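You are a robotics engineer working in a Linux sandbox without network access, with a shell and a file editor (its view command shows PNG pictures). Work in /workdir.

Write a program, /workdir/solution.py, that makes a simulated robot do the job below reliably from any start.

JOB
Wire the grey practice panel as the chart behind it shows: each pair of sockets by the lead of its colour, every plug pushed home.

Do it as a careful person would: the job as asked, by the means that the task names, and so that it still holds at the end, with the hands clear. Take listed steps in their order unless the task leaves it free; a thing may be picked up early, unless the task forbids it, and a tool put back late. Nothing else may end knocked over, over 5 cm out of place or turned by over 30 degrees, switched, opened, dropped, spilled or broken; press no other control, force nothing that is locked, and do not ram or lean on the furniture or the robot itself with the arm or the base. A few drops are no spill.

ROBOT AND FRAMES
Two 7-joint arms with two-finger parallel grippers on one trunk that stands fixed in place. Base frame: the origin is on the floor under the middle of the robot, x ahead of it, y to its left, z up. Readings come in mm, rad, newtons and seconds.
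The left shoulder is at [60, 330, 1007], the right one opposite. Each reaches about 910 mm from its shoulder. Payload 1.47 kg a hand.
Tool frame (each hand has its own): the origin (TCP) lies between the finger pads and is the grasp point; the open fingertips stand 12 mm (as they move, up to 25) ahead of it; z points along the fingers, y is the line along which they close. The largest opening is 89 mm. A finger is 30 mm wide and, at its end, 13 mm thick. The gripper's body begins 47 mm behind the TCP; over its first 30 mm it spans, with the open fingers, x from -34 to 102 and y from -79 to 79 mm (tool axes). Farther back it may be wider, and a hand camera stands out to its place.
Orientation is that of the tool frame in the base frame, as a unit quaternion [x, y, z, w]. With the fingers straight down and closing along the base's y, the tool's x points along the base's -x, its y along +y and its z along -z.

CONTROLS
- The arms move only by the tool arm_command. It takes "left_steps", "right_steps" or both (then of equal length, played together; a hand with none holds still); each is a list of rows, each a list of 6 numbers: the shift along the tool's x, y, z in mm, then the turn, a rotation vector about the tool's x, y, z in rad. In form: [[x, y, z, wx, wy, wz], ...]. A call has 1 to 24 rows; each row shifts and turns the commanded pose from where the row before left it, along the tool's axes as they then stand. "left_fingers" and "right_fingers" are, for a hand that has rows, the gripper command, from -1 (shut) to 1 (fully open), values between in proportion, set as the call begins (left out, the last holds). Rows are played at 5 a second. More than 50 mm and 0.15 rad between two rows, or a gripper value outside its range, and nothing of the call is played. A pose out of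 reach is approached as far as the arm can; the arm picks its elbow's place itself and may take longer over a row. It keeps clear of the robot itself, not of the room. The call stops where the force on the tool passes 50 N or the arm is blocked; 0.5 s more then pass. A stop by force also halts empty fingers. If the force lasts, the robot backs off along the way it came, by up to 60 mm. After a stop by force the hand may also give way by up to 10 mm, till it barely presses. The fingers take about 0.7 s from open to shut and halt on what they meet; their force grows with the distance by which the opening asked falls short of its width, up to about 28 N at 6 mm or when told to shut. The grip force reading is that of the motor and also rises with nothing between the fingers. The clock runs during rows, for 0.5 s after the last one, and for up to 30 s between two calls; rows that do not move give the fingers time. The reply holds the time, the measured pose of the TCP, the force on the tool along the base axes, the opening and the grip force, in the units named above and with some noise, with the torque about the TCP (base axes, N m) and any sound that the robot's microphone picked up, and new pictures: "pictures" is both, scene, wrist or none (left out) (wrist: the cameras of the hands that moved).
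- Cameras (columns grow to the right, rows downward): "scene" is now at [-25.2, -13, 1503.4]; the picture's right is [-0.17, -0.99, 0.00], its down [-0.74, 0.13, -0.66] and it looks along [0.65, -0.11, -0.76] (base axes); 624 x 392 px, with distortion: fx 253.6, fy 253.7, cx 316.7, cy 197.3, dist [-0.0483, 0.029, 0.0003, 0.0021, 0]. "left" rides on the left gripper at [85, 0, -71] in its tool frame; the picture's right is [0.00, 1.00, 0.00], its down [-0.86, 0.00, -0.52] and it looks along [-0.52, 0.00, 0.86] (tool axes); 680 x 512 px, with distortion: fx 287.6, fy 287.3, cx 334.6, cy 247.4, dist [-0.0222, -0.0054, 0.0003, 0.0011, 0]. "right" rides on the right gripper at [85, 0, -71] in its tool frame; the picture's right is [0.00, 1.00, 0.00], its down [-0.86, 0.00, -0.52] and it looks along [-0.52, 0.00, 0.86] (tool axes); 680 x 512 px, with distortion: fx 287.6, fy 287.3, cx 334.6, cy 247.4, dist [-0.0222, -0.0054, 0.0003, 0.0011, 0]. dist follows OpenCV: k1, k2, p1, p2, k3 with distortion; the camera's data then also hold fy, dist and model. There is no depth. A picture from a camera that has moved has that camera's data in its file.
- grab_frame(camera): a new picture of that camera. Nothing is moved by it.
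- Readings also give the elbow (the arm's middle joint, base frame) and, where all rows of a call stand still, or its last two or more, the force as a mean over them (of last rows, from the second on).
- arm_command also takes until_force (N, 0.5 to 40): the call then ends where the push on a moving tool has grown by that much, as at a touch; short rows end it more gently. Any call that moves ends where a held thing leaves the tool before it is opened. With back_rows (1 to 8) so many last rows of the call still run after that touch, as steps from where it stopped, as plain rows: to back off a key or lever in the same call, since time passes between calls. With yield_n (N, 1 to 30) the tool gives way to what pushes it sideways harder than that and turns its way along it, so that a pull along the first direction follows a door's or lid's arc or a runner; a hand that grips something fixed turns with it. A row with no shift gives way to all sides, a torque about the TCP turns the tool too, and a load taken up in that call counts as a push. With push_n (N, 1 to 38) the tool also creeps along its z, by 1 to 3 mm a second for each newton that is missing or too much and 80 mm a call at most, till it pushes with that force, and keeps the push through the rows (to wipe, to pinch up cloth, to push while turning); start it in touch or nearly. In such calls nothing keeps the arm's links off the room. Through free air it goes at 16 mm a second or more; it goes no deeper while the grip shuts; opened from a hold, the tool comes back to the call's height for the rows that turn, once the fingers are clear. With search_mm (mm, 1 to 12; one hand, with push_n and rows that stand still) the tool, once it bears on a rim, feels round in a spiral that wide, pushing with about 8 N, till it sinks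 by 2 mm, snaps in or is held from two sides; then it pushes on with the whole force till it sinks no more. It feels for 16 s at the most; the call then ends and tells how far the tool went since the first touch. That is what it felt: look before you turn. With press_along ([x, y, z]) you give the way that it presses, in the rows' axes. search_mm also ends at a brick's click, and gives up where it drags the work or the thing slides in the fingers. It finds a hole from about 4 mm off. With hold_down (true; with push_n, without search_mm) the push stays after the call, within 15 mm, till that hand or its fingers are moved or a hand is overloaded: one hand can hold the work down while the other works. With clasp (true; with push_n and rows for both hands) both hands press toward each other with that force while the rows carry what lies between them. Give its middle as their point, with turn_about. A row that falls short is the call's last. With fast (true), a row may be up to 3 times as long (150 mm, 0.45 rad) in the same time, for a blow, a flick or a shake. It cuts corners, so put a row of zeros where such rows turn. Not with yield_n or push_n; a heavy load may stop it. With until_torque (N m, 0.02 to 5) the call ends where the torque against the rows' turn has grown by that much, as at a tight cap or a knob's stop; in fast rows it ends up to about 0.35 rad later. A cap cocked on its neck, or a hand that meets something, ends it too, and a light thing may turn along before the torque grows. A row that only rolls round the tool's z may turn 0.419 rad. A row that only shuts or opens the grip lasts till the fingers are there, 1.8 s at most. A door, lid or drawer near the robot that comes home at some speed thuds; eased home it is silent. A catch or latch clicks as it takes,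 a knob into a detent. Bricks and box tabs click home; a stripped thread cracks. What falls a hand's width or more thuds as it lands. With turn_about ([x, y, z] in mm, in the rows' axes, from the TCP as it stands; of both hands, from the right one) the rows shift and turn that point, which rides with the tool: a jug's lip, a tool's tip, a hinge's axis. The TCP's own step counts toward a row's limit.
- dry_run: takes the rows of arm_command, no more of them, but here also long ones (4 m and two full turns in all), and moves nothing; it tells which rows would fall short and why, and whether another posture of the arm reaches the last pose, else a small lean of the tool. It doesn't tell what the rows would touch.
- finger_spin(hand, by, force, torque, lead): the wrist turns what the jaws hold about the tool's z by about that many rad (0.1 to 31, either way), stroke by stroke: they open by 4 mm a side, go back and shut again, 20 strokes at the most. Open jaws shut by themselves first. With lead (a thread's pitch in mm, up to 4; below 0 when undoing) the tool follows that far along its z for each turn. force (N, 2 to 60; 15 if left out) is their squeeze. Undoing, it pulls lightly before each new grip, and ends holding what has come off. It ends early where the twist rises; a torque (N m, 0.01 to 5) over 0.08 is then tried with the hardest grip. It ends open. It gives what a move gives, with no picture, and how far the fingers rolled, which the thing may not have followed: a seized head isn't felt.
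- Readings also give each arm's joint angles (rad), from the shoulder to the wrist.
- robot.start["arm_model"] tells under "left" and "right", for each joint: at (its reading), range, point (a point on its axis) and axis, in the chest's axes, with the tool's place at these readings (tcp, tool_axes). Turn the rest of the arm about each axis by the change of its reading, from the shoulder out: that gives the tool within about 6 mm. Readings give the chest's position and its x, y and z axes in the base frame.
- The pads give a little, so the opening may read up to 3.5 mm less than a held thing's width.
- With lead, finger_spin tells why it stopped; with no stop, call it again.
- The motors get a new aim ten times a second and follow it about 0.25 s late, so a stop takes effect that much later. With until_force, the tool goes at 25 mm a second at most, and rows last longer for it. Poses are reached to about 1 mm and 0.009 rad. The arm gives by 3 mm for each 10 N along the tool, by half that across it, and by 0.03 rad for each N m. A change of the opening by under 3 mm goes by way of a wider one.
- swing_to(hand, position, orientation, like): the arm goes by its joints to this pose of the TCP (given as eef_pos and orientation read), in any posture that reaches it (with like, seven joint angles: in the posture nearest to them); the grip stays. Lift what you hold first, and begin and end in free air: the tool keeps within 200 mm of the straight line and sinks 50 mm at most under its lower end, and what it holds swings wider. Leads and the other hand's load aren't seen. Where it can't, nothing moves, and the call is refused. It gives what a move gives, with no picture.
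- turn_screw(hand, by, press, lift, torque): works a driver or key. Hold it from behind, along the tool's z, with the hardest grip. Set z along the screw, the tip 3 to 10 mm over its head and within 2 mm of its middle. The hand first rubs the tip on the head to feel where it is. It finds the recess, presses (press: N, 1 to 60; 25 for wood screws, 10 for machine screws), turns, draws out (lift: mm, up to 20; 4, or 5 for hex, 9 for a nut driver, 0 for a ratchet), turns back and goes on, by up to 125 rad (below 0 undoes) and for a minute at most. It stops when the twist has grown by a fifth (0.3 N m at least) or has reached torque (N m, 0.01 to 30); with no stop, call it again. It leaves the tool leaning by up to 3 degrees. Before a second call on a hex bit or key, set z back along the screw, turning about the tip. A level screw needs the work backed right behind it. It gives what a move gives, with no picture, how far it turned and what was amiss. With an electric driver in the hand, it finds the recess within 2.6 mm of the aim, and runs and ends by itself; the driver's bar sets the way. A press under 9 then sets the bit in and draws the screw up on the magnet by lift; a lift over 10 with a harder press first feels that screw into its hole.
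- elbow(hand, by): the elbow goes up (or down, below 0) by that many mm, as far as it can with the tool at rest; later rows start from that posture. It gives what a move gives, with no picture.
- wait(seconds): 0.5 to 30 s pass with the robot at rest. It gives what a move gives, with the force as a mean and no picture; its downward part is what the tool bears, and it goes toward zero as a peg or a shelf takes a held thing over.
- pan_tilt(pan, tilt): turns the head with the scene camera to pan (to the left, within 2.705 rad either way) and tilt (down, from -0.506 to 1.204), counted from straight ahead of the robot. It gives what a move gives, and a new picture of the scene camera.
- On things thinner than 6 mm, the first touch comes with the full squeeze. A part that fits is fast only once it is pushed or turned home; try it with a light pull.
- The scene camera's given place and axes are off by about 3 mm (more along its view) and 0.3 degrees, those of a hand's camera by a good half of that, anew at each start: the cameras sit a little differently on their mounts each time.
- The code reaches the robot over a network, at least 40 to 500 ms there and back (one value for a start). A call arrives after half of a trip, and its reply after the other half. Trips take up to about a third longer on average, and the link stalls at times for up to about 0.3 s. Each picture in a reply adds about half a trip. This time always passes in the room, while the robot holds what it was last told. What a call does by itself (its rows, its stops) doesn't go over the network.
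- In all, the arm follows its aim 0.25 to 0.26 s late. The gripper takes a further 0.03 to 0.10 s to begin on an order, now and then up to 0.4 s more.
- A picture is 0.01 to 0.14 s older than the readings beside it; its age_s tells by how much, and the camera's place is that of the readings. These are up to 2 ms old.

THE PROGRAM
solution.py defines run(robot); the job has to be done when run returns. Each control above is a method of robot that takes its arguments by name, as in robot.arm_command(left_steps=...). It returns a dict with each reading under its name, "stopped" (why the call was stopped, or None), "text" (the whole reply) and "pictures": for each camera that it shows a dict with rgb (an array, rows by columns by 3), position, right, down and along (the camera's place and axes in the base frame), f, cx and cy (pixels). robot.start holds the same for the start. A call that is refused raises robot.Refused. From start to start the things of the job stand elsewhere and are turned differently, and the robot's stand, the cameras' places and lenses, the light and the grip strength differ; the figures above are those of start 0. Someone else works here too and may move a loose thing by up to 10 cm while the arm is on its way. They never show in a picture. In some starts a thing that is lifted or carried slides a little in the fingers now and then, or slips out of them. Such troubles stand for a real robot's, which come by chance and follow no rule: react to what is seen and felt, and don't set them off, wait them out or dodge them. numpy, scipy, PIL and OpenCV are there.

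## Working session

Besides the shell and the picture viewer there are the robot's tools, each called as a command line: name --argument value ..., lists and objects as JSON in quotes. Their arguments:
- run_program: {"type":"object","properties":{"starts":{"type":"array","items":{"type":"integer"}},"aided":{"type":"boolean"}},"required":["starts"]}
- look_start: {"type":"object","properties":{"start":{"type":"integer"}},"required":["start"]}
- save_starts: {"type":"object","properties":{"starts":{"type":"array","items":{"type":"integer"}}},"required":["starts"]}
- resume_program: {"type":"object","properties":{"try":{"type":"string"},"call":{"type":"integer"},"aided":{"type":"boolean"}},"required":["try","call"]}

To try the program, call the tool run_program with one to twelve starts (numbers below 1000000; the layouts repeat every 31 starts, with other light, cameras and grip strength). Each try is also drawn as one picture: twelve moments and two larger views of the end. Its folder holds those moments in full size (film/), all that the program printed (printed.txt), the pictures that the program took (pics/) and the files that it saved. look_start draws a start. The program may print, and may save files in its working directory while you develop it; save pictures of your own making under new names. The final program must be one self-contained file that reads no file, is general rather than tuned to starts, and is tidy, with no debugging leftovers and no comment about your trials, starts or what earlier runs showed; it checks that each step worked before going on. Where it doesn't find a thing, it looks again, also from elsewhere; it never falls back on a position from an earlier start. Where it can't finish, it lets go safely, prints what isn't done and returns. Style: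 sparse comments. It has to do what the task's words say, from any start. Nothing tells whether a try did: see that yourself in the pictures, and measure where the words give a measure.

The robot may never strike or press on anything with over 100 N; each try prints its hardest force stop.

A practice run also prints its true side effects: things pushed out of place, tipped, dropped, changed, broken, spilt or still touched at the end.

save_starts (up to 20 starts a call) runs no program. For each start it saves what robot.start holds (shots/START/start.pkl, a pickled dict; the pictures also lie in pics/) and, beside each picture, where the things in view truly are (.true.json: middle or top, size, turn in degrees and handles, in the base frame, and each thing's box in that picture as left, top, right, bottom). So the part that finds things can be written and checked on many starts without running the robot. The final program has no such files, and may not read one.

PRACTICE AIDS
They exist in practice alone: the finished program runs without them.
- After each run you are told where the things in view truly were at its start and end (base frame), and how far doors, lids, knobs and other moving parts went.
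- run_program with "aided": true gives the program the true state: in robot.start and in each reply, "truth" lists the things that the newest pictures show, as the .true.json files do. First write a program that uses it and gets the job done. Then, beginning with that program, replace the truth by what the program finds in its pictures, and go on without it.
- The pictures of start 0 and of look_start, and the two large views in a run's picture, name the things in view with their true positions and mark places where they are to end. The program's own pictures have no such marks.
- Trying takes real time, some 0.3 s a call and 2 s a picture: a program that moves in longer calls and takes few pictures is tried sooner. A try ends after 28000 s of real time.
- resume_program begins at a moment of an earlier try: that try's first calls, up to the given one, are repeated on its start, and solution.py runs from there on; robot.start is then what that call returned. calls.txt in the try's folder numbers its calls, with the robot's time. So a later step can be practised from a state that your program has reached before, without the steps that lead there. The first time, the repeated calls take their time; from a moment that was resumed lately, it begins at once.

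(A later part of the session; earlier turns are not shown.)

View /workdir/v/a.png

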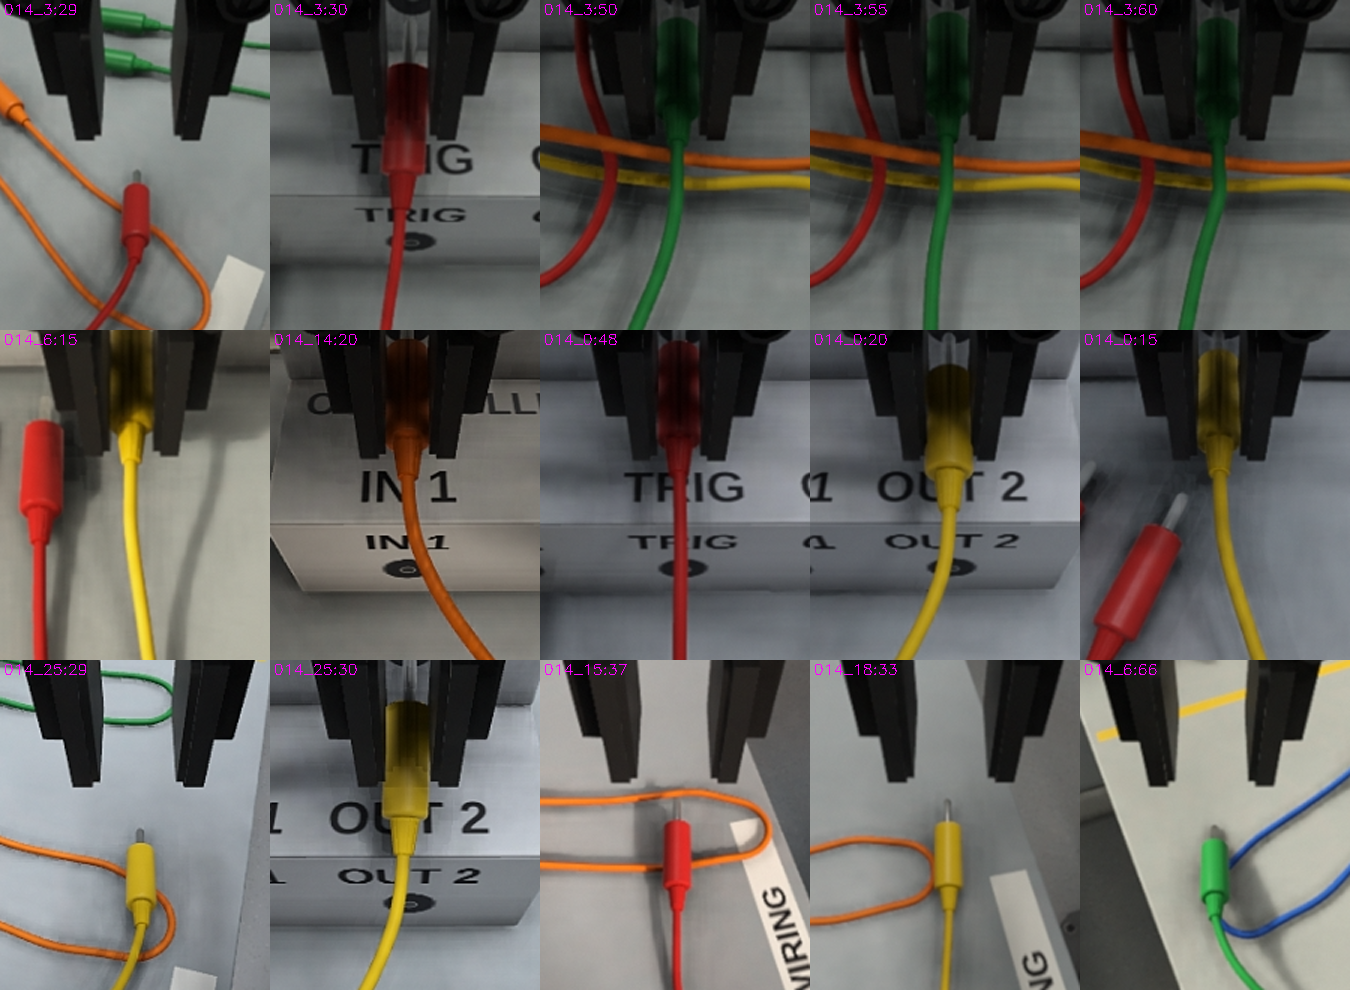

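```bash
cd /workdir && wc -l p*.py && cat p4_job.py
```

```text
  631 p1_vis.py
  129 p2_arm.py
  287 p3_plan.py
  428 p4_job.py
    4 pv.py
 1479 total


SURVEY = (((-150, 100, 220), 15), ((-150, -100, 220), 15), ((-45, 0, 220), -10))
TURNED = (((-160, 100, 220), -28, 15), ((-160, -100, 220), 28, 15), ((-60, 0, 220), 0, 0),
          ((-70, 0, 140), 0, 10))
LIGHT, PULL, PUSH = 4., 4., 13.     # N
AIM = 1.                            # the hand sinks by this much as it pushes
HOPS = ((0, 0), (0, 2.3), (2.7, 0), (-2.7, 0), (0, -2.7), (0, 5), (0, -5.4), (5.4, 0), (-5.4, 0))


class Unfinished(Exception):
    pass


class Move:
    """A hand takes a lead by a grip, toward a socket; if not direct, it only lays it down nearer."""

    def __init__(self, cost, hand, grip, socket, direct, route):
        self.cost, self.hand, self.grip = cost, hand, grip
        self.socket, self.direct, self.route = socket, direct, route


class Job:
    def __init__(self, robot):
        readings = dict(robot.start)
        self.hands = [Hand(robot, side, readings) for side in SHOULDERS]
        self.hand = self.hands[1]
        self.panel = self.markings = self.bench = self.scene = None
        self.wiring, self.snapped, self.pushed, self.failures = {}, set(), [], []
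        self.order, self.unchecked = [], set()

    def use(self, hand):
        for other in self.hands:
            if other is not hand:
                other.park()
        self.hand = hand
        return hand

    def nearest(self, point):
        return min(self.hands, key=lambda hand: hand.distance(point))

    def find_panel(self):
        for y in (0, -220, 220):
            hand = self.use(self.hands[int(y < 0)] if y else self.hand)
            view = hand.look_from(Pose([420, y, TABLE + 230], 0, 20))
            score, panel = search_panel([view], np.arange(440, 780, 2.5), y + np.arange(-300, 300, 2.5),
                                        np.arange(-30, 31.))
            if score > 4:
                self.panel = fit_panel([view], panel, lift=.3)[0]
                return
        raise Unfinished('the panel was not found')

    def set_up(self):
        self.find_panel()
        for hand in sorted(self.hands, key=lambda hand: hand is not self.hand):
            views = self.calibrate(self.use(hand))
        self.bench = Bench(self.panel, find_tapes(views[:3], self.panel))
        self.markings = Markings(views, self.panel)
        for x, y, z in ((-110, 0, 360), (-150, 60, 400), (-80, -60, 340), (-180, 0, 330)):
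            self.wiring = read_chart(self.look([x, y, z], 0, 55))
            if self.wiring:
                return
        raise Unfinished('the chart could not be read')

    def look(self, place, yaw, pitch):
        pose = Pose(self.panel.world(place), self.panel.heading + yaw, pitch)
        return self.hand.look_from(self.hand.pulled_in(pose))

    def calibrate(self, hand):
        for _ in range(3):
            views = [self.look(*pose) for pose in TURNED]
            mount, panel, misfit = fit_mount(views, self.panel)
            dev.note('mount', hand.side, mount[:3], mount[3:] * 100, misfit, panel.world([65, 0, 0]), panel.heading)  #D
            if misfit < .3:
                hand.mount, self.panel = mount, panel
                for view in views:
                    view.origin, view.axes = view.mounted(mount)
                return views
            self.find_panel()
        raise Unfinished('the sockets could not be measured')

    def follow_panel(self, views):
        likeness, panel = self.markings.follow(views, self.panel)
        if likeness < .8:
            likeness, panel = self.markings.search(views, self.panel)
        dev.note('  likeness', likeness)  #D
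        if likeness > .7:
            self.panel = panel

    def survey(self, aside, back=65.):
        poses = [Pose(self.panel.world([x - back * (y != 0), y + aside, z]), self.panel.heading, pitch)
                 for (x, y, z), pitch in SURVEY]
        if max(self.hand.distance(pose.point) for pose in poses) > 720:
            self.use(self.nearest(poses[2].point))
        hand = self.hand
        shift = max((hand.pulled_in(pose, 670).point - pose.point for pose in poses), key=np.linalg.norm)
        poses[:2] = sorted(poses[:2], key=lambda pose: abs(pose.point[1] - hand.pose.point[1]))
        views = [hand.look_from(pose.shifted(shift)) for pose in poses]
        for view in views:
            view.hide_tapes(self.bench.tapes)
        self.follow_panel(views)
        self.scene = scene = Scene(views, self.panel, self.bench, self.wiring, self.snapped)
        excess = scene.excess()
        self.snapped = {socket for socket in scene.seated if scene.gap(socket) < 3.5
                        and (excess[socket] < .7 if socket in excess else socket in self.snapped)}
        self.unchecked -= set(excess)
        dev.note('SURVEY', self.panel.world([65, 0, 0]), self.panel.heading, 'seated', ' '.join('%d%d:%.1f/%.1f/%.2f' % (*s, excess.get(s, np.nan), self.scene.gap(s), p.score) for s, p in self.scene.seated.items()))  #D
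        dev.note('  loose', ' '.join('%s(%d,%d,%.1f h%d t%d %.2f)' % (COLOURS[p.colour][0], *self.panel.local(p.centre), p.heading, p.tilt, p.score) for ps in self.scene.loose.values() for p in ps))  #D
        dev.store('scene', panel=[*self.panel.origin, self.panel.heading], mounts={h.side: h.mount for h in self.hands}, tapes=self.bench.tapes, front=[*self.bench.front.origin, self.bench.front.heading], snapped=set(self.snapped), wiring=self.wiring, leads=self.scene.leads, plugs=[(p.colour, p.centre, p.axis, p.score) for p in self.scene.plugs])  #D

    def open_ends(self):
        return [(k, socket) for k, sockets in self.wiring.items() for socket in sockets
                if socket not in self.snapped]

    def queue(self):
        """The leads yet to be wired, in order; one that is begun is finished first."""
        seated = {k: sum(socket in self.scene.seated for socket in sockets) for k, sockets in self.wiring.items()}
        begun, untouched = ([k for k in seated if seated[k] == count] for count in (1, 0))
        return [*begun, *best_order(self.scene, untouched)]

    def moves(self):
        """All that could be done next, the best first. A lead's lower plug goes in before its upper."""
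        scene, moves = self.scene, []
        for rank, k in enumerate(self.order):
            socket = next(socket for socket in self.wiring[k] if socket not in scene.seated)
            base = 2 * (rank > 0) + .3 * rank
            for plug in scene.loose[k]:
                grip = grip_on(scene, plug)
                cost = base + 1.5 * max(.75 - plug.score, 0)
                if abs(plug.tilt) < 28:
                    moves += self.by_each_hand(cost + sum(scene.snags(plug).values()), grip, socket, True)
                moves += self.by_each_hand(cost + 1.1 + abs(plug.tilt) / 100, grip, socket, False)
            for plug in (scene.loose[k] or [None]) * (rank < 2):
                for grip in cable_grips(scene, k, plug):
                    moves += self.by_each_hand(base + (1.3 if plug else 1.8), grip, socket, False)
        return sorted((move for move in moves if move.cost < 9), key=lambda move: move.cost)

    def by_each_hand(self, cost, grip, socket, direct):
        cost += grip.cost + .7 * sum(k == grip.colour and np.linalg.norm(place - grip.target) < 12
                                     for k, place in self.failures)
        first = not any(end in self.scene.seated for end in self.wiring[grip.colour])
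        moves = []
        for hand in self.hands:
            reach = hand.distance(grip.pose.point)
            if direct:
                reach = max(reach, hand.distance(self.seat(socket).point))
            if reach < 760:
                extra, route = flight(self.scene, grip, hand) if direct and first else (0, [])
                extra += max(reach - 640, 0) / 500 + .3 * (reach > 715) + .05 * (hand is not self.hand)
                extra += abs(hand.yaw_for(grip.pose.point, grip.pose.yaw)) / 500
                moves.append(Move(cost + extra, hand, grip, socket, direct, route))
        return moves

    def seat(self, socket, reach=REACH):
        """The hand's pose with a held plug home in a socket."""
        return Pose(self.panel.socket(socket) + [-HOME - BACK, 0, reach] @ self.panel.axes, self.panel.heading)

    def feasible(self, move):
        hand = self.use(move.hand)
        grip = move.grip.turn_to(hand.yaw_for(move.grip.pose.point, move.grip.pose.yaw))
        path = [grip.entry.at_height(TABLE + 200), grip.entry, grip.pose, grip.exit.at_height(CARRY)]
        if move.direct:
            seat = self.seat(move.socket)
            path += [*move.route, seat.at_height(CARRY + 25), seat.shifted(8 * self.panel.axes[0])]
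        return hand.reaches(*path)

    def work(self):
        looks = itertools.cycle([(170, 65), (-170, 65), (0, 0), (170, -60), (-170, -60), (0, 110)])
        idle = 0
        self.survey(0)
        for _ in range(60):
            if not self.open_ends():
                if not self.unchecked or idle > 2:
                    return
                idle += 1
                self.survey(np.clip(self.scene.across(self.panel.socket(min(self.unchecked))), -100, 100)
                            + 45 * (idle - 2), 0)
                continue
            proud = [socket for _, socket in self.open_ends() if socket in self.scene.seated
                     and self.pushed.count(socket) < 3]
            if proud:
                self.push_again(proud[0])
                self.unchecked = set(SOCKETS)
                self.survey(0, 0)
                continue
            self.order = self.queue()
            dev.note('  order', ''.join(COLOURS[k][0] for k in self.order), [(COLOURS[p.colour][0], int(self.scene.across(p.centre)), {COLOURS[k][0]: round(float(v), 1) for k, v in self.scene.snags(p).items() if v}) for ps in self.scene.loose.values() for p in ps if any(self.scene.snags(p).values())])  #D
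            move = next((move for move in self.moves()[:12] if self.feasible(move)), None)
            if move is None or (idle < 2 and self.order and not self.scene.loose[self.order[0]]):
                idle += 1
                if idle > 12:
                    raise Unfinished('no way to take the remaining plugs was found')
                self.bench.margin = 15 if idle <= 6 else 130
                self.survey(*next(looks))
                continue
            idle = 0
            aside = self.carry_out(move)
            self.unchecked = set(SOCKETS)
            self.survey(np.clip(aside / 2, -110, 110), 65 if self.open_ends() else 0)
        raise Unfinished('too many tries')

    def carry_out(self, move):
        """Makes a move; tells how far aside the next plug is to be looked for."""
        hand, k, scene = move.hand, move.grip.colour, self.scene
        dev.note('MOVE', COLOURS[k], move.socket, hand.side, 'direct' if move.direct else 'shift', 'plug' if move.grip.plug else 'cable', move.cost, self.panel.local(move.grip.target), 'yaw %.0f' % move.grip.pose.yaw, [tuple(self.panel.local(p.point)[:2].astype(int).tolist()) for p in move.route[1::2]])  #D
        grip = self.look_closer(move)
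        done = grip is not None and self.take(grip)
        if done:
            reach = float((grip.target - hand.pose.point) @ hand.axes[:, 2])
            if move.direct and 11.5 < hand.read('grip_width') < 14.2:
                done = self.plug_in(grip, move, reach)
            else:
                done = self.lay_aside(grip, move.socket, reach)
        if not done:
            dev.note('FAILED')  #D
            self.failures.append((k, (grip or move.grip).target))
        last = hand.pose.point
        self.let_go()
        if move.socket not in self.snapped:
            return scene.across(last)
        if move.route:
            return scene.across(move.route[-2].point)
        return next((scene.across(plug.centre) for later in self.order if later != k
                     for plug in scene.loose[later]), 0)

    def look_closer(self, move):
        """The grip as planned again with a view from above it; None if the lead is no longer there."""
        hand, grip, views = move.hand, move.grip, list(self.scene.views)
        k = grip.colour
        for _ in range(2):
            above = Pose([*grip.pose.point[:2], max(CARRY, grip.pose.point[2] + 70)], grip.pose.yaw)
            hand.move(above.at_height(max(above.point[2], TABLE + 190)), rest=0, opening=OPEN)
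            views.append(hand.look_from(above, OPEN))
            views[-1].hide_tapes(self.bench.tapes)
            self.scene = Scene(views, self.panel, self.bench, self.wiring, self.snapped)
            if grip.plug:
                grips = [grip_on(self.scene, plug) for plug in self.scene.loose[k]
                         if outline_score(views[-1:], k, plug.centre, plug.axis, slack=5) > .3]
            else:
                grips = [new for plug in self.scene.loose[k] or [None] for new in cable_grips(self.scene, k, plug)]
            grips = [new for new in grips if np.linalg.norm(new.target - grip.target) < 20 and new.cost < 9]
            if not grips:
                return None
            new = min(grips, key=lambda new: new.cost + np.linalg.norm(new.target - grip.target) / 20
                      + abs(wrap(new.pose.yaw - grip.pose.yaw)) / 90)
            turn = wrap(new.pose.yaw - grip.pose.yaw)
            dev.note('  closer', new.target - grip.target, 'turn', float(turn), 'pitch', new.pose.pitch, 'cost', float(grip.cost), float(new.cost), 'entry', frame_of(new.pose) @ (new.entry.point - new.pose.point), 'exit', frame_of(new.pose) @ (new.exit.point - new.pose.point), 'z', new.pose.point[2], new.plug and new.plug.score)  #D
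            if new.cost > grip.cost + .6:
                return None
            grip = new.turn_to(grip.pose.yaw + turn)
            if abs(turn) < 12:
                return grip
            if not hand.reaches(grip.entry, grip.pose):
                return None
        return None

    def take(self, grip):
        hand = self.hand
        above = grip.entry.at_height(hand.pose.point[2])
        ready = grip.entry.at_height(max(grip.entry.point[2], grip.pose.point[2] + 17))
        if not (hand.move(above, ready, rest=0, until_force=LIGHT) and hand.settle(ready, until_force=LIGHT)):
            return False
        hand.move(grip.entry, grip.over, grip.pose, step=10, rest=0, until_force=LIGHT)
        if np.linalg.norm(hand.pose.point - grip.pose.point) < 4:
            width = hand.grip(SHUT)
            dev.note('  width', width)  #D
            if (4 < width < 14.6) if grip.plug else (.8 < width < 6):
                return True
            hand.grip(OPEN)
        if np.linalg.norm((hand.pose.point - grip.entry.point)[:2]) > 4:
            hand.move(hand.pose.at_height(grip.over.point[2]), grip.entry, rest=0, until_force=LIGHT)
        return False

    def carry(self, grip, *path):
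        """Draws the held lead out and along the path. Where it catches, it is brought back."""
        hand = self.hand
        height = max(CARRY, grip.pose.point[2] + 40)
        lifted = Pose([*grip.exit.point[:2], height], grip.exit.yaw)
        clear = lifted.shifted(-max(self.panel.local(lifted.point)[0] + 60, 0) * self.panel.axes[0])
        path = [grip.over.shifted(UP), grip.exit, lifted, clear, *path]
        caught = sum(k == grip.colour for k, _ in self.failures)
        if len(path) > 8:  #D
            hand.move(*path[:8], rest=0, until_force=min(PULL + caught / 2, 7))  #D
            dev.dangle(hand, grip.colour)  #D
            path = path[8:] if np.linalg.norm(hand.pose.point - path[7].point) < 8 else []  #D
        if path and hand.move(*path, rest=0, until_force=min(PULL + caught / 2, 7)) and self.holds():
            return True
        if self.holds():
            here = hand.pose
            if np.linalg.norm((here.point - grip.exit.point)[:2]) > 30 and here.point[2] > height - 45:
                level = max(height, here.point[2])
                hand.move(*(pose.at_height(level) for pose in (here, clear, lifted)), rest=0, until_force=PULL + 3)
            hand.move(Pose([*hand.pose.point[:2], grip.pose.point[2]], hand.pose.yaw, grip.pose.pitch),
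                      rest=0, until_force=LIGHT)
        return False

    def holds(self):
        return self.hand.read('grip_width') > .8

    def spot_for(self, grip, socket, reach):
        hands = [self.hand, self.nearest(self.seat(socket).point)]
        yaw = None if grip.plug else self.hand.pose.yaw
        spot = free_spot(self.scene, grip, hands, socket, yaw)
        dev.note('  spot', self.panel.local(spot.point), spot.yaw)  #D
        return spot.at_height(TABLE + max(TIP + 1, reach + (BARREL if grip.plug else CABLE)))

    def lay_aside(self, grip, socket, reach):
        spot = self.spot_for(grip, socket, reach)
        if not self.carry(grip, spot.at_height(CARRY)):
            return False
        self.hand.move(spot, rest=0, until_force=LIGHT)
        return True

    def plug_in(self, grip, move, reach):
        hand, panel, k, socket = self.hand, self.panel, grip.colour, move.socket
        near = self.seat(socket, reach).shifted(-23 * panel.axes[0])
        down = near.shifted(way_to_socket(self.scene, k, near))
        above = down.at_height(max(CARRY, near.point[2] + 22))
        dev.note('  side', panel.axes @ (down.point - near.point), 'reach', reach)  #D
        if not self.carry(grip, *move.route, above):
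            return False
        if hand.move(down, near, rest=1, until_force=PULL) and self.holds():
            hand.settle(near, until_force=PULL)
            offset = self.check_hold(k, socket, reach)
            if offset is not None and self.find_hole(socket, near.shifted(offset)):
                return True
        if self.holds():
            spot = self.spot_for(grip, socket, reach)
            hand.move(near, down, above, spot.at_height(CARRY), rest=0, until_force=PULL + 3)
            hand.move(hand.pose.at_height(spot.point[2]), rest=0, until_force=LIGHT)
        return False

    def check_hold(self, k, socket, reach):
        """The shift that lines the pin up with its socket; None if the plug or the panel has moved."""
        hand = self.hand
        hand.play(np.zeros((1, 6)))
        view = hand.look()
        meant = Plug(k, hand.pose.point + hand.axes @ [-BACK, 0, reach], -hand.axes[:, 0])
        held = meant.refitted([view], (.1, .1, .6, 2, .6))
        panel, agreeing = fit_panel([view], self.panel, lift=20)
        moved = self.panel.axes @ (panel.socket(socket) - self.panel.socket(socket))
        slipped = self.panel.axes @ (held.centre - meant.centre)
        dev.note('  hold', slipped, 'tilt', held.tilt, 'score', held.score, 'rims', agreeing, moved)  #D
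        if held.score < .25 or np.linalg.norm(slipped) > 7 or (agreeing > 25 and np.linalg.norm(moved) > 6):
            return None
        return self.panel.axes[1] * np.clip(moved[1] - slipped[1], -6, 6) * (agreeing > 15) + AIM * UP

    def push(self, socket, line):
        """Pushes along a socket's line; tells how far short of home the hand then is."""
        hand, ahead = self.hand, self.panel.axes[0]
        home = self.seat(socket).point
        goal = line.shifted(ahead * ((home - line.point) @ ahead + 14))
        reply = hand.play(hand.rows([goal], 2, 6.5), until_force=PUSH)
        dev.moved(hand, goal, reply, PUSH)  #D
        short = float((home - hand.pose.point) @ ahead)
        dev.note('  push', short, self.panel.axes @ (hand.pose.point - line.point))  #D
        if 'snap' in reply['text'] and short < 8:
            self.snapped.add(socket)
        return short

    def find_hole(self, socket, near):
        hand = self.hand
        for left, up in HOPS:
            line = near.shifted([0, left, up] @ self.panel.axes)
            hand.settle(line, until_force=PULL)
            short = self.push(socket, line)
            for _ in range(2):
                if socket not in self.snapped and -6 < short < 9 and self.holds():
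                    # The plug has jammed askew; let go, it straightens in its socket.
                    hand.grip(OPEN - 3)
                    hand.grip(SHUT)
                    short = self.push(socket, hand.pose)
            if socket in self.snapped or -6 < short < 9:
                return True
            hand.move(line, step=5, rest=0)
            if short <= -6 or not self.holds():
                break
        return False

    def push_again(self, socket):
        """Takes a plug that stands in its socket once more and pushes it home."""
        ahead, plug = self.panel.axes[0], self.scene.seated[socket]
        plug.centre = self.panel.socket(socket) - (HOME + 1 + max(self.scene.gap(socket), 0)) * ahead
        grip = Grip(self.scene, plug.colour, plug.centre - BACK * ahead, self.panel.heading, 0, plug)
        hand = self.use(self.nearest(grip.pose.point))
        dev.note('PUSH AGAIN', socket, grip.cost, frame_of(grip.pose) @ (grip.entry.point - grip.pose.point))  #D
        hand.move(grip.entry.at_height(TABLE + 190), rest=0, opening=OPEN)
        if self.take(grip):
            self.push(socket, hand.pose)
        self.pushed.append(socket)
        self.let_go()

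    def come_free(self):
        """Opens the fingers and lifts them; where a cable clings, tries again wider and from beside."""
        hand = self.hand
        start = hand.pose
        for n in range(7):
            if hand.read('grip_width') < OPEN + 8 * n - 3:
                hand.grip(OPEN + 8 * n)
            if n:
                beside = start.shifted(15 * direction(start.yaw + 90 + 90 * n))
                hand.move(start.shifted(5 * UP), beside, rest=0, until_force=LIGHT)
            top = hand.pose.at_height(max(hand.pose.point[2], TABLE + 190))
            if hand.move(top, rest=0, until_force=LIGHT + n / 2) and hand.grip(SHUT) < .8:
                return True
        hand.grip(OPEN)
        return False

    def let_go(self):
        if not self.come_free():
            raise Unfinished('a cable clings to the fingers')

    def finish(self):
        hand = self.hand
        if (hand.pose.point[2] > TABLE + 180 and not self.holds()) or self.come_free():
            hand.park()


def run(robot):
    job = Job(robot)
    try:
        job.set_up()
        job.work()
        print('All ten plugs are home.')
    except (Unfinished, robot.Refused) as trouble:
        left = [f'{COLOURS[k]} in {("lower", "upper")[row]} socket {col + 1}' for k, (row, col) in job.open_ends()]
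        print(f'Stopped: {trouble}. Not done: {", ".join(left) or "all leads"}.')
    job.finish()
```

```bash
cd /workdir && cat p3_plan.py p2_arm.py
```

```text
HOME = 13.                  # a plug's middle stands so far before the face when it is home
BACK, REACH = 8.5, 19.5     # the TCP's place behind and above a held plug's middle
TIP, PAD_HALF, PAD = 25., 15., 7.
CARRY = TABLE + 118
FLIGHT = TABLE + 372        # a lead held this high by one plug hangs clear of the table
HANG = 45.                  # its other plug then hangs so far behind the TCP


class Bench:
    """The work place: the table before the panel as first seen, between its tapes."""

    def __init__(self, panel, tapes):
        self.front, self.tapes, self.margin = panel, tapes, 15.

    def beyond(self, points):
        sides = [(points - point) @ normal for point, normal in self.tapes]
        return np.max(sides + [np.abs(self.front.local(points)[..., 1]) - 400], 0)


class Scene:
    """What a set of views shows of the leads."""

    def __init__(self, views, panel, bench, wiring, snapped):
        self.views, self.panel, self.bench, self.wiring = views, panel, bench, wiring
        self.seated, self.loose, self.leads = {}, {}, {}
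        for k, sockets in wiring.items():
            self.leads[k], radii = trace_lead(views, panel, k, self.possible)
            found = {socket: self.plug_in(socket, k, socket in snapped) for socket in sockets}
            found = {socket: plug for socket, plug in found.items() if plug}
            self.seated.update(found)
            self.loose[k] = find_plugs(views, panel, k, self.leads[k], radii, list(found.values()))
        self.plugs = [*self.seated.values(), *itertools.chain(*self.loose.values())]

    def possible(self, points):
        x, y, z = np.moveaxis(self.panel.local(points), -1, 0)
        ceiling = np.where(np.abs(y) < HALF_WIDTH + 25, np.clip(125 + .45 * x, 40, 150), 35)
        return (z < ceiling) & (x > -340) & (x < DEPTH + 40) & (self.bench.beyond(points) < self.bench.margin)

    def plug_in(self, socket, k, expected):
        """The plug of this colour in a socket, if there is one."""
        ahead = self.panel.axes[0]
        centres = self.panel.socket(socket) - np.outer(HOME + np.arange(-2, 15), ahead)
        scores = outline_score(self.views, k, centres, np.tile(ahead, (len(centres), 1)), slack=5)
        plug = Plug(k, centres[scores.argmax()], ahead).refitted(self.views, (.05, .7, .7, .7, .7))
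        if plug.score > .4 and np.abs(self.panel.axes @ (plug.centre - centres[0]))[1:].max() < 4:
            return plug
        plug, shown = Plug(k, centres[2], ahead), []
        for view in self.views:
            pixel = view.pixel(view.project(plug.at(np.linspace(REAR, FRONT - 4, 8)))[0])
            shown += list((view.label[pixel] == k)[~view.field(k)[1][pixel]])
        return plug if expected and (len(shown) < 5 or np.mean(shown) > .6) else None

    def gap(self, socket):
        return (self.panel.socket(socket) - self.seated[socket].centre) @ self.panel.axes[0] - HOME

    def excess(self):
        """How far each seated plug stands out beyond the usual, where its front can be seen."""
        bands = {}
        for socket, plug in self.seated.items():
            found = [dark_band(view, self.panel, socket, plug.colour, aside)
                     for view in self.views for aside in (-2.5, 0, 2.5)]
            found = [band for band in found if band is not None]
            if len(found) > 1:
                bands[socket] = np.median(found)
        usual = np.clip(np.median([1.1, *bands.values()]), .4, 1.5)
        return {socket: band - usual for socket, band in bands.items()}

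    def across(self, point):
        return self.panel.local(point)[1]

    def course(self, plugs):
        return np.concatenate([half_course(self.leads[plug.colour], plug)[::way] for plug, way in zip(plugs, (1, -1))])

    def snags(self, plug):
        """How badly each other loose lead would be caught up if a lead were lifted by this plug."""
        own = self.course(sorted(self.loose[plug.colour], key=lambda end: end is not plug))
        snags = dict.fromkeys(self.loose, 0.)
        for k, plugs in self.loose.items():
            if plugs and k != plug.colour:
                below = [sum(largest_piece(view, k, place, 7) - largest_piece(view, plug.colour, place, 7)
                             for view in self.views) > 0 for place in crossings(own, self.course(plugs))]

                # Passing under a lead and then over it hooks it; the other way round, it slips out.
                snags[k] = sum(under * (.3 if all(below[n:]) else 1.3) for n, under in enumerate(below))
        return snags

    def others(self, k):
        return np.concatenate([points for colour, points in self.leads.items() if colour != k])

    def barrels(self, but=None):
        spines = [plug.at(np.arange(REAR - 3, FRONT, 4)) for plug in self.plugs if plug is not but]
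        return np.concatenate(spines + [np.zeros((0, 3))])

    def pins(self, but=None):
        spines = [plug.at(np.arange(FRONT + 3, PIN, 2)) for plug in self.plugs if plug is not but]
        return np.concatenate(spines + [np.zeros((0, 3))])


def frame_of(pose):
    return np.array([direction(pose.yaw), direction(pose.yaw + 90), UP])


def about(pose, points):
    """The points near a pose as ahead of it, left of it, and their heights."""
    q = (points - pose.point * [1, 1, 0]) @ frame_of(pose).T
    return q[(np.abs(q[:, 0] + 30) < 140) & (np.abs(q[:, 1]) < 80)]


def crowding(points, places, half):
    """From 0 to 1, how far points reach into an upright shaft standing on each place."""
    places = np.atleast_2d(places)
    inside = (half - np.abs(points[:, :2] - places[:, None, :2])).min(-1, initial=99)
    reach = np.clip(np.minimum(inside, points[:, 2] - places[:, None, 2]) / 3.5, 0, 1)
    return np.sort(np.c_[reach, np.zeros((len(places), 3))], 1)[:, -3:].mean(1)


def fouls_panel(panel, pose, shifts):
    """Whether the gripper would meet the panel or its upper plugs, at each shift from a pose."""
    axes = tool_axes(pose.yaw, pose.pitch)
    fingers = np.r_[grid((-15, 0, 15), (-17, 0, 17), [TIP]), grid((-9, 9), (-27, 27), [0])]
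    body = grid(np.linspace(-34, 102, 6), np.linspace(-58, 58, 5), [-47])
    fingers, body = ((part @ axes.T + pose.point) + shifts[:, None] for part in (fingers, body))
    x, y, z = np.moveaxis(panel.local(body), -1, 0)
    upper_plugs = (x > ROWS[1][0] - 45) & (np.abs(y) < 2 * PITCH + 10) & (z < ROWS[1][1] + 9)
    return ((fingers[..., 2] < panel.floor(fingers, 3) - .5).any(1)
            | (upper_plugs | (body[..., 2] < panel.floor(body, 3) + 2)).any(1))


class Grip:
    """Where the fingers close on a lead, and the way in and out past the other cables."""

    def __init__(self, scene, k, target, heading, tilt=0., plug=None):
        self.colour, self.target, self.plug, self.tether = k, target, plug, LENGTH
        panel, own = scene.panel, scene.leads[k]
        line = plug or Plug(k, target, direction(heading, tilt))
        own = own[line.distance(own, -45) > 9] if plug else own[np.linalg.norm(own - target, axis=1) > 24]
        soft = np.r_[scene.others(k), own, scene.pins(plug)]
        self.pose = Pose(target, heading, np.clip(tilt, -25, 25))
        half = np.array([PAD_HALF + 3, OPEN / 2 + PAD + 1.5])

        # The fingertips stop just above the table, or above a cable that lies flat under them.
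        lying = crowding(about(self.pose, soft[soft[:, 2] < TABLE + 4.5]), [0, 0, 0], half - 1)[0] > .5
        lowest = panel.floor(target) + (4 if lying else 1 if plug else .3)
        along = tool_axes(heading, self.pose.pitch)[:, 2]
        clearance = -TIP * along[2] + PAD_HALF * abs(np.sin(np.radians(self.pose.pitch)))
        self.pose = self.pose.shifted(-along * max(REACH, (lowest + clearance - target[2]) / -along[2]))
        tips = self.pose.point[2] - clearance

        soft, own = about(self.pose, soft[soft[:, 2] >= TABLE + 4.5]), about(self.pose, own)
        hard = about(self.pose, scene.barrels(plug)) + [0, 0, 5]
        low, high = max(tips, TABLE + 5), max(tips, line.at([REAR, FRONT])[:, 2].max() + BARREL + 2.5)
        entries = np.array([[0, 0, tips]])
        if plug:
            entries = np.r_[entries, grid(np.arange(-120, 50, 4), [0], [low]),
                            grid(np.arange(-60, 61, 6), np.arange(-42, 43, 6), [high])]
        shifts = np.c_[entries[:, :2], entries[:, 2] - tips] @ frame_of(self.pose)
        length = np.linalg.norm(entries[:, :2], axis=1)
        cost = crowding(soft, entries - [0, 0, 2.5], half) + 9 * fouls_panel(panel, self.pose, shifts)
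        cost += .1 * (length > 0) + .003 * length + .1 * (entries[:, 0] > 0) + .1 * (entries[:, 2] > low)
        for level in np.unique(entries[:, 2]):
            cost[entries[:, 2] == level] += crowding(soft[soft[:, 2] < level + 1.5], [0, 0, tips - 2.5], half)
        swept = [entries * [share, share, 1] for share in np.linspace(0, 1, 5)]
        cost += 1.5 * np.max([crowding(hard, places, half + 2.5) for places in swept], 0)
        cost += .6 * np.max([crowding(own, places, half) for places in swept], 0)
        best = cost.argmin()
        self.cost = (cost[best] + 1.5 * crowding(hard, [0, 0, tips], half + 2.5)[0] + .15 * lying
                     + 9 * fouls_panel(panel, self.pose, np.zeros((1, 3)))[0])
        self.entry = self.pose.shifted(shifts[best])
        self.over = self.pose.shifted(shifts[best, 2] * UP)

        # Before it is lifted, the plug is drawn back from under what hangs over its front.
        draws = np.arange(0, 45, 5.) * (plug is not None and entries[best, 0] <= 0)
        fronts = np.c_[entries[best, 0] + 26 - draws, 0 * draws + entries[best, 1], 0 * draws + target[2]]
        draw = draws[(crowding(soft, fronts, np.array([18, 11])) + .005 * draws).argmin()]
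        self.exit = self.entry.shifted(UP - draw * direction(heading))

    def turn_to(self, yaw):
        self.pose.yaw = self.entry.yaw = self.over.yaw = self.exit.yaw = yaw
        return self


def grip_on(scene, plug):
    if abs(plug.tilt) < 4 and plug.centre[2] < TABLE + BARREL + 2:
        centre, tilt = np.r_[plug.centre[:2], TABLE + BARREL], 0.
    else:
        centre, tilt = plug.centre, plug.tilt
    target = centre - BACK * direction(plug.heading, tilt)
    return Grip(scene, plug.colour, target, plug.heading, tilt, plug)


def cable_grips(scene, k, plug):
    """Pinches on the cable near a loose plug or, if none is seen, far from the seated one."""
    points, grips = scene.leads[k], []
    seated = [scene.seated[socket] for socket in scene.wiring[k] if socket in scene.seated]
    if plug:
        places = follow_cable(points, plug)
    else:
        places = [(LENGTH - way, place) for end in seated for way, place in follow_cable(points, end)]
    for way, place in places[::2]:
        near = points[np.linalg.norm(points - place, axis=1) < 13]
        if way > 150 or len(near) < 12 or any(other.distance(place) < 19 for other in seated + scene.loose[k]):
            continue
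        _, spread, axes = np.linalg.svd(near - near.mean(0), full_matrices=False)
        if spread[1] < .3 * spread[0] and abs(axes[0, 2]) < .6:
            for along in (axes[0], -axes[0]):
                grips.append(Grip(scene, k, near.mean(0), float(heading_of(along))))
                grips[-1].cost += .005 * abs(way - 25)
                grips[-1].tether = LENGTH - way
    return grips


def free_spot(scene, grip, hands, socket, yaw=None):
    """Where to lay a plug down: in the clear, in the hands' reach, and within its lead's length."""
    front, k = scene.bench.front, grip.colour
    turns = np.arange(-60, 61, 30) + front.heading if yaw is None else [yaw]
    trials = grid(np.arange(-190, -70, 12.), np.arange(-300, 301, 12.), turns)
    spots, axes = front.world(trials * [1, 1, 0]) * [1, 1, 0] + TABLE * UP, direction(trials[:, 2])
    spines = spots[:, None] + np.linspace(-30, 36, 6)[:, None] * axes[:, None]
    room = cKDTree(np.r_[scene.others(k), scene.barrels(), [UP]][:, :2]).query(spines[..., :2])[0].min(1)
    cost = 2 * np.clip(1 - room / 36, 0, 1) + 9 * (scene.bench.beyond(spines).max(1) > -20)
    cost += 9 * (scene.panel.floor(spines, 30) > TABLE).any(1) + .002 * np.abs(trials[:, 0] + 160)
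    cost += .003 * np.abs(wrap(trials[:, 2] - front.heading))
    cost += .001 * np.linalg.norm(spots - scene.panel.socket(socket), axis=1)
    for hand in hands:
        cost += .05 * np.maximum(np.linalg.norm(spots[:, :2] - SHOULDERS[hand.side], axis=1) - 680, 0)
    for end in scene.wiring[k]:
        if end in scene.seated:
            span = np.linalg.norm(spots - 20 * axes - scene.seated[end].at(TAIL), axis=1)
            cost += .03 * np.maximum(span - grip.tether * 2 / 3, 0)
    cost += 9 * np.abs(hands[0].yaw_for(spots, trials[:, 2]) - trials[:, 2]) / 360 * (yaw is None)
    return Pose(spots[cost.argmin()], trials[cost.argmin(), 2])


def way_to_socket(scene, k, near):
    """The shift aside at which a held plug comes down clear of the cables before its socket."""
    soft = about(near, scene.others(k))
    sides = np.arange(-36, 37, 4.)
    tips = near.point[2] - TIP
    cost = (crowding(soft, np.c_[0 * sides, sides, 0 * sides + tips], np.array([20, 17]))
            + crowding(soft, np.c_[0 * sides + 28, sides, 0 * sides + tips], np.array([16, 10]))
            + .1 * (sides != 0) + .006 * np.abs(sides))
    return sides[cost.argmin()] * direction(near.yaw + 90)


def best_order(scene, leads):
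    """The order in which the fewest leads must be drawn from under others, or from under finished loops."""
    ends, finished = {k: [] for k in leads}, [k for k in scene.wiring if k not in leads]
    spans = {k: sorted(scene.across(scene.panel.socket(socket)) for socket in sockets)
             for k, sockets in scene.wiring.items()}
    for plug in itertools.chain(*(scene.loose[k] for k in leads)):
        x, y, _ = scene.panel.local(plug.centre)
        loops = {k for k, (low, high) in spans.items() if x > -140 and low - 15 < y < high + 15}
        ends[plug.colour].append((loops, scene.snags(plug), abs(y)))

    def cost(order):
        total = 0.
        for n, k in enumerate(order):
            costs = [.25 * len(loops & {*finished, *order[:n]}) ** 1.5 + sum(snags[later] for later in order[n + 1:])
                     - n * aside / 5000 for loops, snags, aside in ends[k]] or [-n / 15]
            total += min(costs) + .3 * max(costs)
        return total

    return min(itertools.permutations(leads), key=cost)


def flight(scene, grip, hand):
    """Cost and way of lifting a lead clear by one plug and setting its other plug down well before the panel."""
    panel, yaw = scene.panel, hand.yaw_for(grip.pose.point, grip.pose.yaw)
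    lower, upper = (scene.across(panel.socket(socket)) for socket in scene.wiring[grip.colour])
    x, y, _ = panel.local(half_course(scene.leads[grip.colour], grip.plug)[-1])
    lift = Pose(panel.world([max(x, -230), y, 0]) + HANG * direction(yaw), yaw)

    backs, asides = grid([-200, -190, -180], [-215, -180, -145, 145, 180, 215]).T
    spots = panel.world(np.c_[backs, lower + asides, 0 * backs])
    spines = spots[:, None] - np.outer(np.sign(asides), np.arange(-10, 80, 10.))[..., None] * panel.axes[1]
    plugs = [plug.centre for plug in scene.plugs if plug.colour != grip.colour]
    room = cKDTree(np.array(plugs + [UP])).query(spines)[0].min(1)
    reach = np.array([hand.distance(spot + HANG * panel.axes[0]) for spot in spots])
    cost = (np.clip(2 - room / 30, 0, 2) + .4 * (asides * (upper - lower) < 0) + (215 - np.abs(asides)) / 150
            + np.abs(backs + 190) / 100 + np.maximum(reach - 640, 0) / 20 + 9 * (scene.bench.beyond(spots) > -40))
    back, aside = backs[cost.argmin()] + HANG, asides[cost.argmin()]
    route = [(min(back, panel.local(lift.point)[0]), y, FLIGHT), (back, lower + aside, FLIGHT),
             (back, lower + aside, FLIGHT - 35), (back - 10, lower + aside / 8, TABLE + 150)]
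    route = [lift.at_height(FLIGHT), *(Pose(panel.world([x, y, z - TABLE]), panel.heading) for x, y, z in route)]
    return cost.min() / 2, [lift.at_height(TABLE + 150), *(hand.pulled_in(pose, 650) for pose in route)]


SHOULDERS = {'left': np.array([60., 330.]), 'right': np.array([60., -330.])}
SHUT, OPEN = 0., 20.


def tool_axes(yaw, pitch=0.):
    """Fingers down and the camera behind them, then pitched forward and turned by yaw."""
    return Rotation.from_euler('ZY', [yaw, 180 - pitch], degrees=True).as_matrix()


class Pose:
    def __init__(self, point, yaw=0., pitch=0.):
        self.point, self.yaw, self.pitch = np.array(point, float), float(yaw), float(pitch)

    def shifted(self, shift):
        return Pose(self.point + shift, self.yaw, self.pitch)

    def at_height(self, z):
        return Pose([*self.point[:2], z], self.yaw, self.pitch)


class Hand:
    """One arm. Its yaw is counted without wrapping, as the wrist can turn more than half a turn."""

    def __init__(self, robot, side, readings):
        self.robot, self.side, self.readings = robot, side, readings
        self.outward = 1 if side == 'left' else -1
        self.mount = np.zeros(6)
        self.yaw = 0.

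    def read(self, name):
        return self.readings[f'{self.side}_{name}']

    @property
    def axes(self):
        return Rotation.from_quat(self.read('orientation')).as_matrix()

    @property
    def pose(self):
        _, across, along = self.axes.T
        yaw = self.yaw + wrap(heading_of(across) - 90 - self.yaw)
        return Pose(self.read('eef_pos'), yaw, np.degrees(np.arctan2(along @ direction(yaw), -along[2])))

    def rows(self, path, step, turn):
        last, axes, rows = self.pose, self.axes, []
        for goal in path:
            change = np.array([goal.yaw - last.yaw, goal.pitch - last.pitch])
            shift = goal.point - last.point
            count = int(np.ceil(max(np.linalg.norm(shift) / step, np.linalg.norm(change) / turn, .1)))
            for i in range(1, count + 1):
                new = tool_axes(*(change * i / count + [last.yaw, last.pitch]))
                rows.append([*(shift / count @ axes), *Rotation.from_matrix(axes.T @ new).as_rotvec()])
                axes = new
            last = goal
        return np.array(rows).reshape(-1, 6)

    def play(self, rows, opening=None, **options):
        for first in range(0, len(rows), 24):
            order = {f'{self.side}_steps': np.asarray(rows[first:first + 24], float).tolist()}
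            if opening is not None:
                order[f'{self.side}_fingers'] = opening / 44.5 - 1
            reply = self.robot.arm_command(**order, **options)
            self.readings.update(reply)
            self.yaw = self.pose.yaw
            if reply['stopped']:
                break
        return reply

    def move(self, *path, step=40., rest=1, opening=None, **options):
        """Follows the path; tells whether it got through without a stop."""
        rows = np.r_[self.rows(path, step, 6.5), np.zeros((rest, 6))]
        reply = self.play(rows, opening, **options)
        dev.moved(self, path[-1], reply, options)  #D
        return not reply['stopped']

    def settle(self, goal, within=1., **options):
        """Takes out what is left of the way to a pose."""
        for _ in range(3):
            turn = Rotation.from_matrix(self.axes.T @ tool_axes(goal.yaw, goal.pitch)).magnitude()
            if np.linalg.norm(self.pose.point - goal.point) < within and turn < .015:
                break
            if not self.move(goal, step=10, rest=0, **options):
                return False
        return np.linalg.norm(self.pose.point - goal.point) < within + 1.5

    def grip(self, opening):
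        self.play(np.zeros((3, 6)), opening)
        return self.read('grip_width')

    def reaches(self, *path):
        answer = self.robot.dry_run(**{f'{self.side}_steps': self.rows(path, 1000, 45).tolist()})
        dev.note('dry', self.side, answer['text'][:150])  #D
        return 'fall short' not in answer['text']

    def distance(self, point):
        return float(np.linalg.norm(point[:2] - SHOULDERS[self.side]))

    def yaw_for(self, point, heading):
        """The heading as a yaw on the side to which the wrist is free to turn."""
        bearing = heading_of(point[..., :2] - SHOULDERS[self.side])
        return bearing + self.outward * ((self.outward * (heading - bearing) + 32) % 360 - 32)

    def pulled_in(self, pose, reach=640.):
        """The pose, brought sideways toward the shoulder if it is too far from it."""
        ahead = pose.point[0] - SHOULDERS[self.side][0]
        room = np.sqrt(max(reach ** 2 - ahead ** 2, 0))
        middle = SHOULDERS[self.side][1]
        return pose.shifted([0, np.clip(pose.point[1], middle - room, middle + room) - pose.point[1], 0])

    def look(self):
        reply = self.robot.grab_frame(camera=self.side)
        dev.pic()  #D
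        return View(reply['pictures'][self.side], self.pose.point, self.axes,
                    max(self.read('grip_width'), 0), self.mount)

    def look_from(self, pose, opening=SHUT):
        self.move(pose, rest=3, opening=opening)
        return self.look()

    def rise(self, z=TABLE + 200):
        if self.pose.point[2] < z - 10:
            self.move(self.pose.at_height(z), step=25, rest=0)

    def park(self):
        home = Pose([330, 400 * self.outward, TABLE + 290])
        if np.linalg.norm(self.pose.point - home.point) > 25:
            self.rise()
            self.move(home, rest=0)
```

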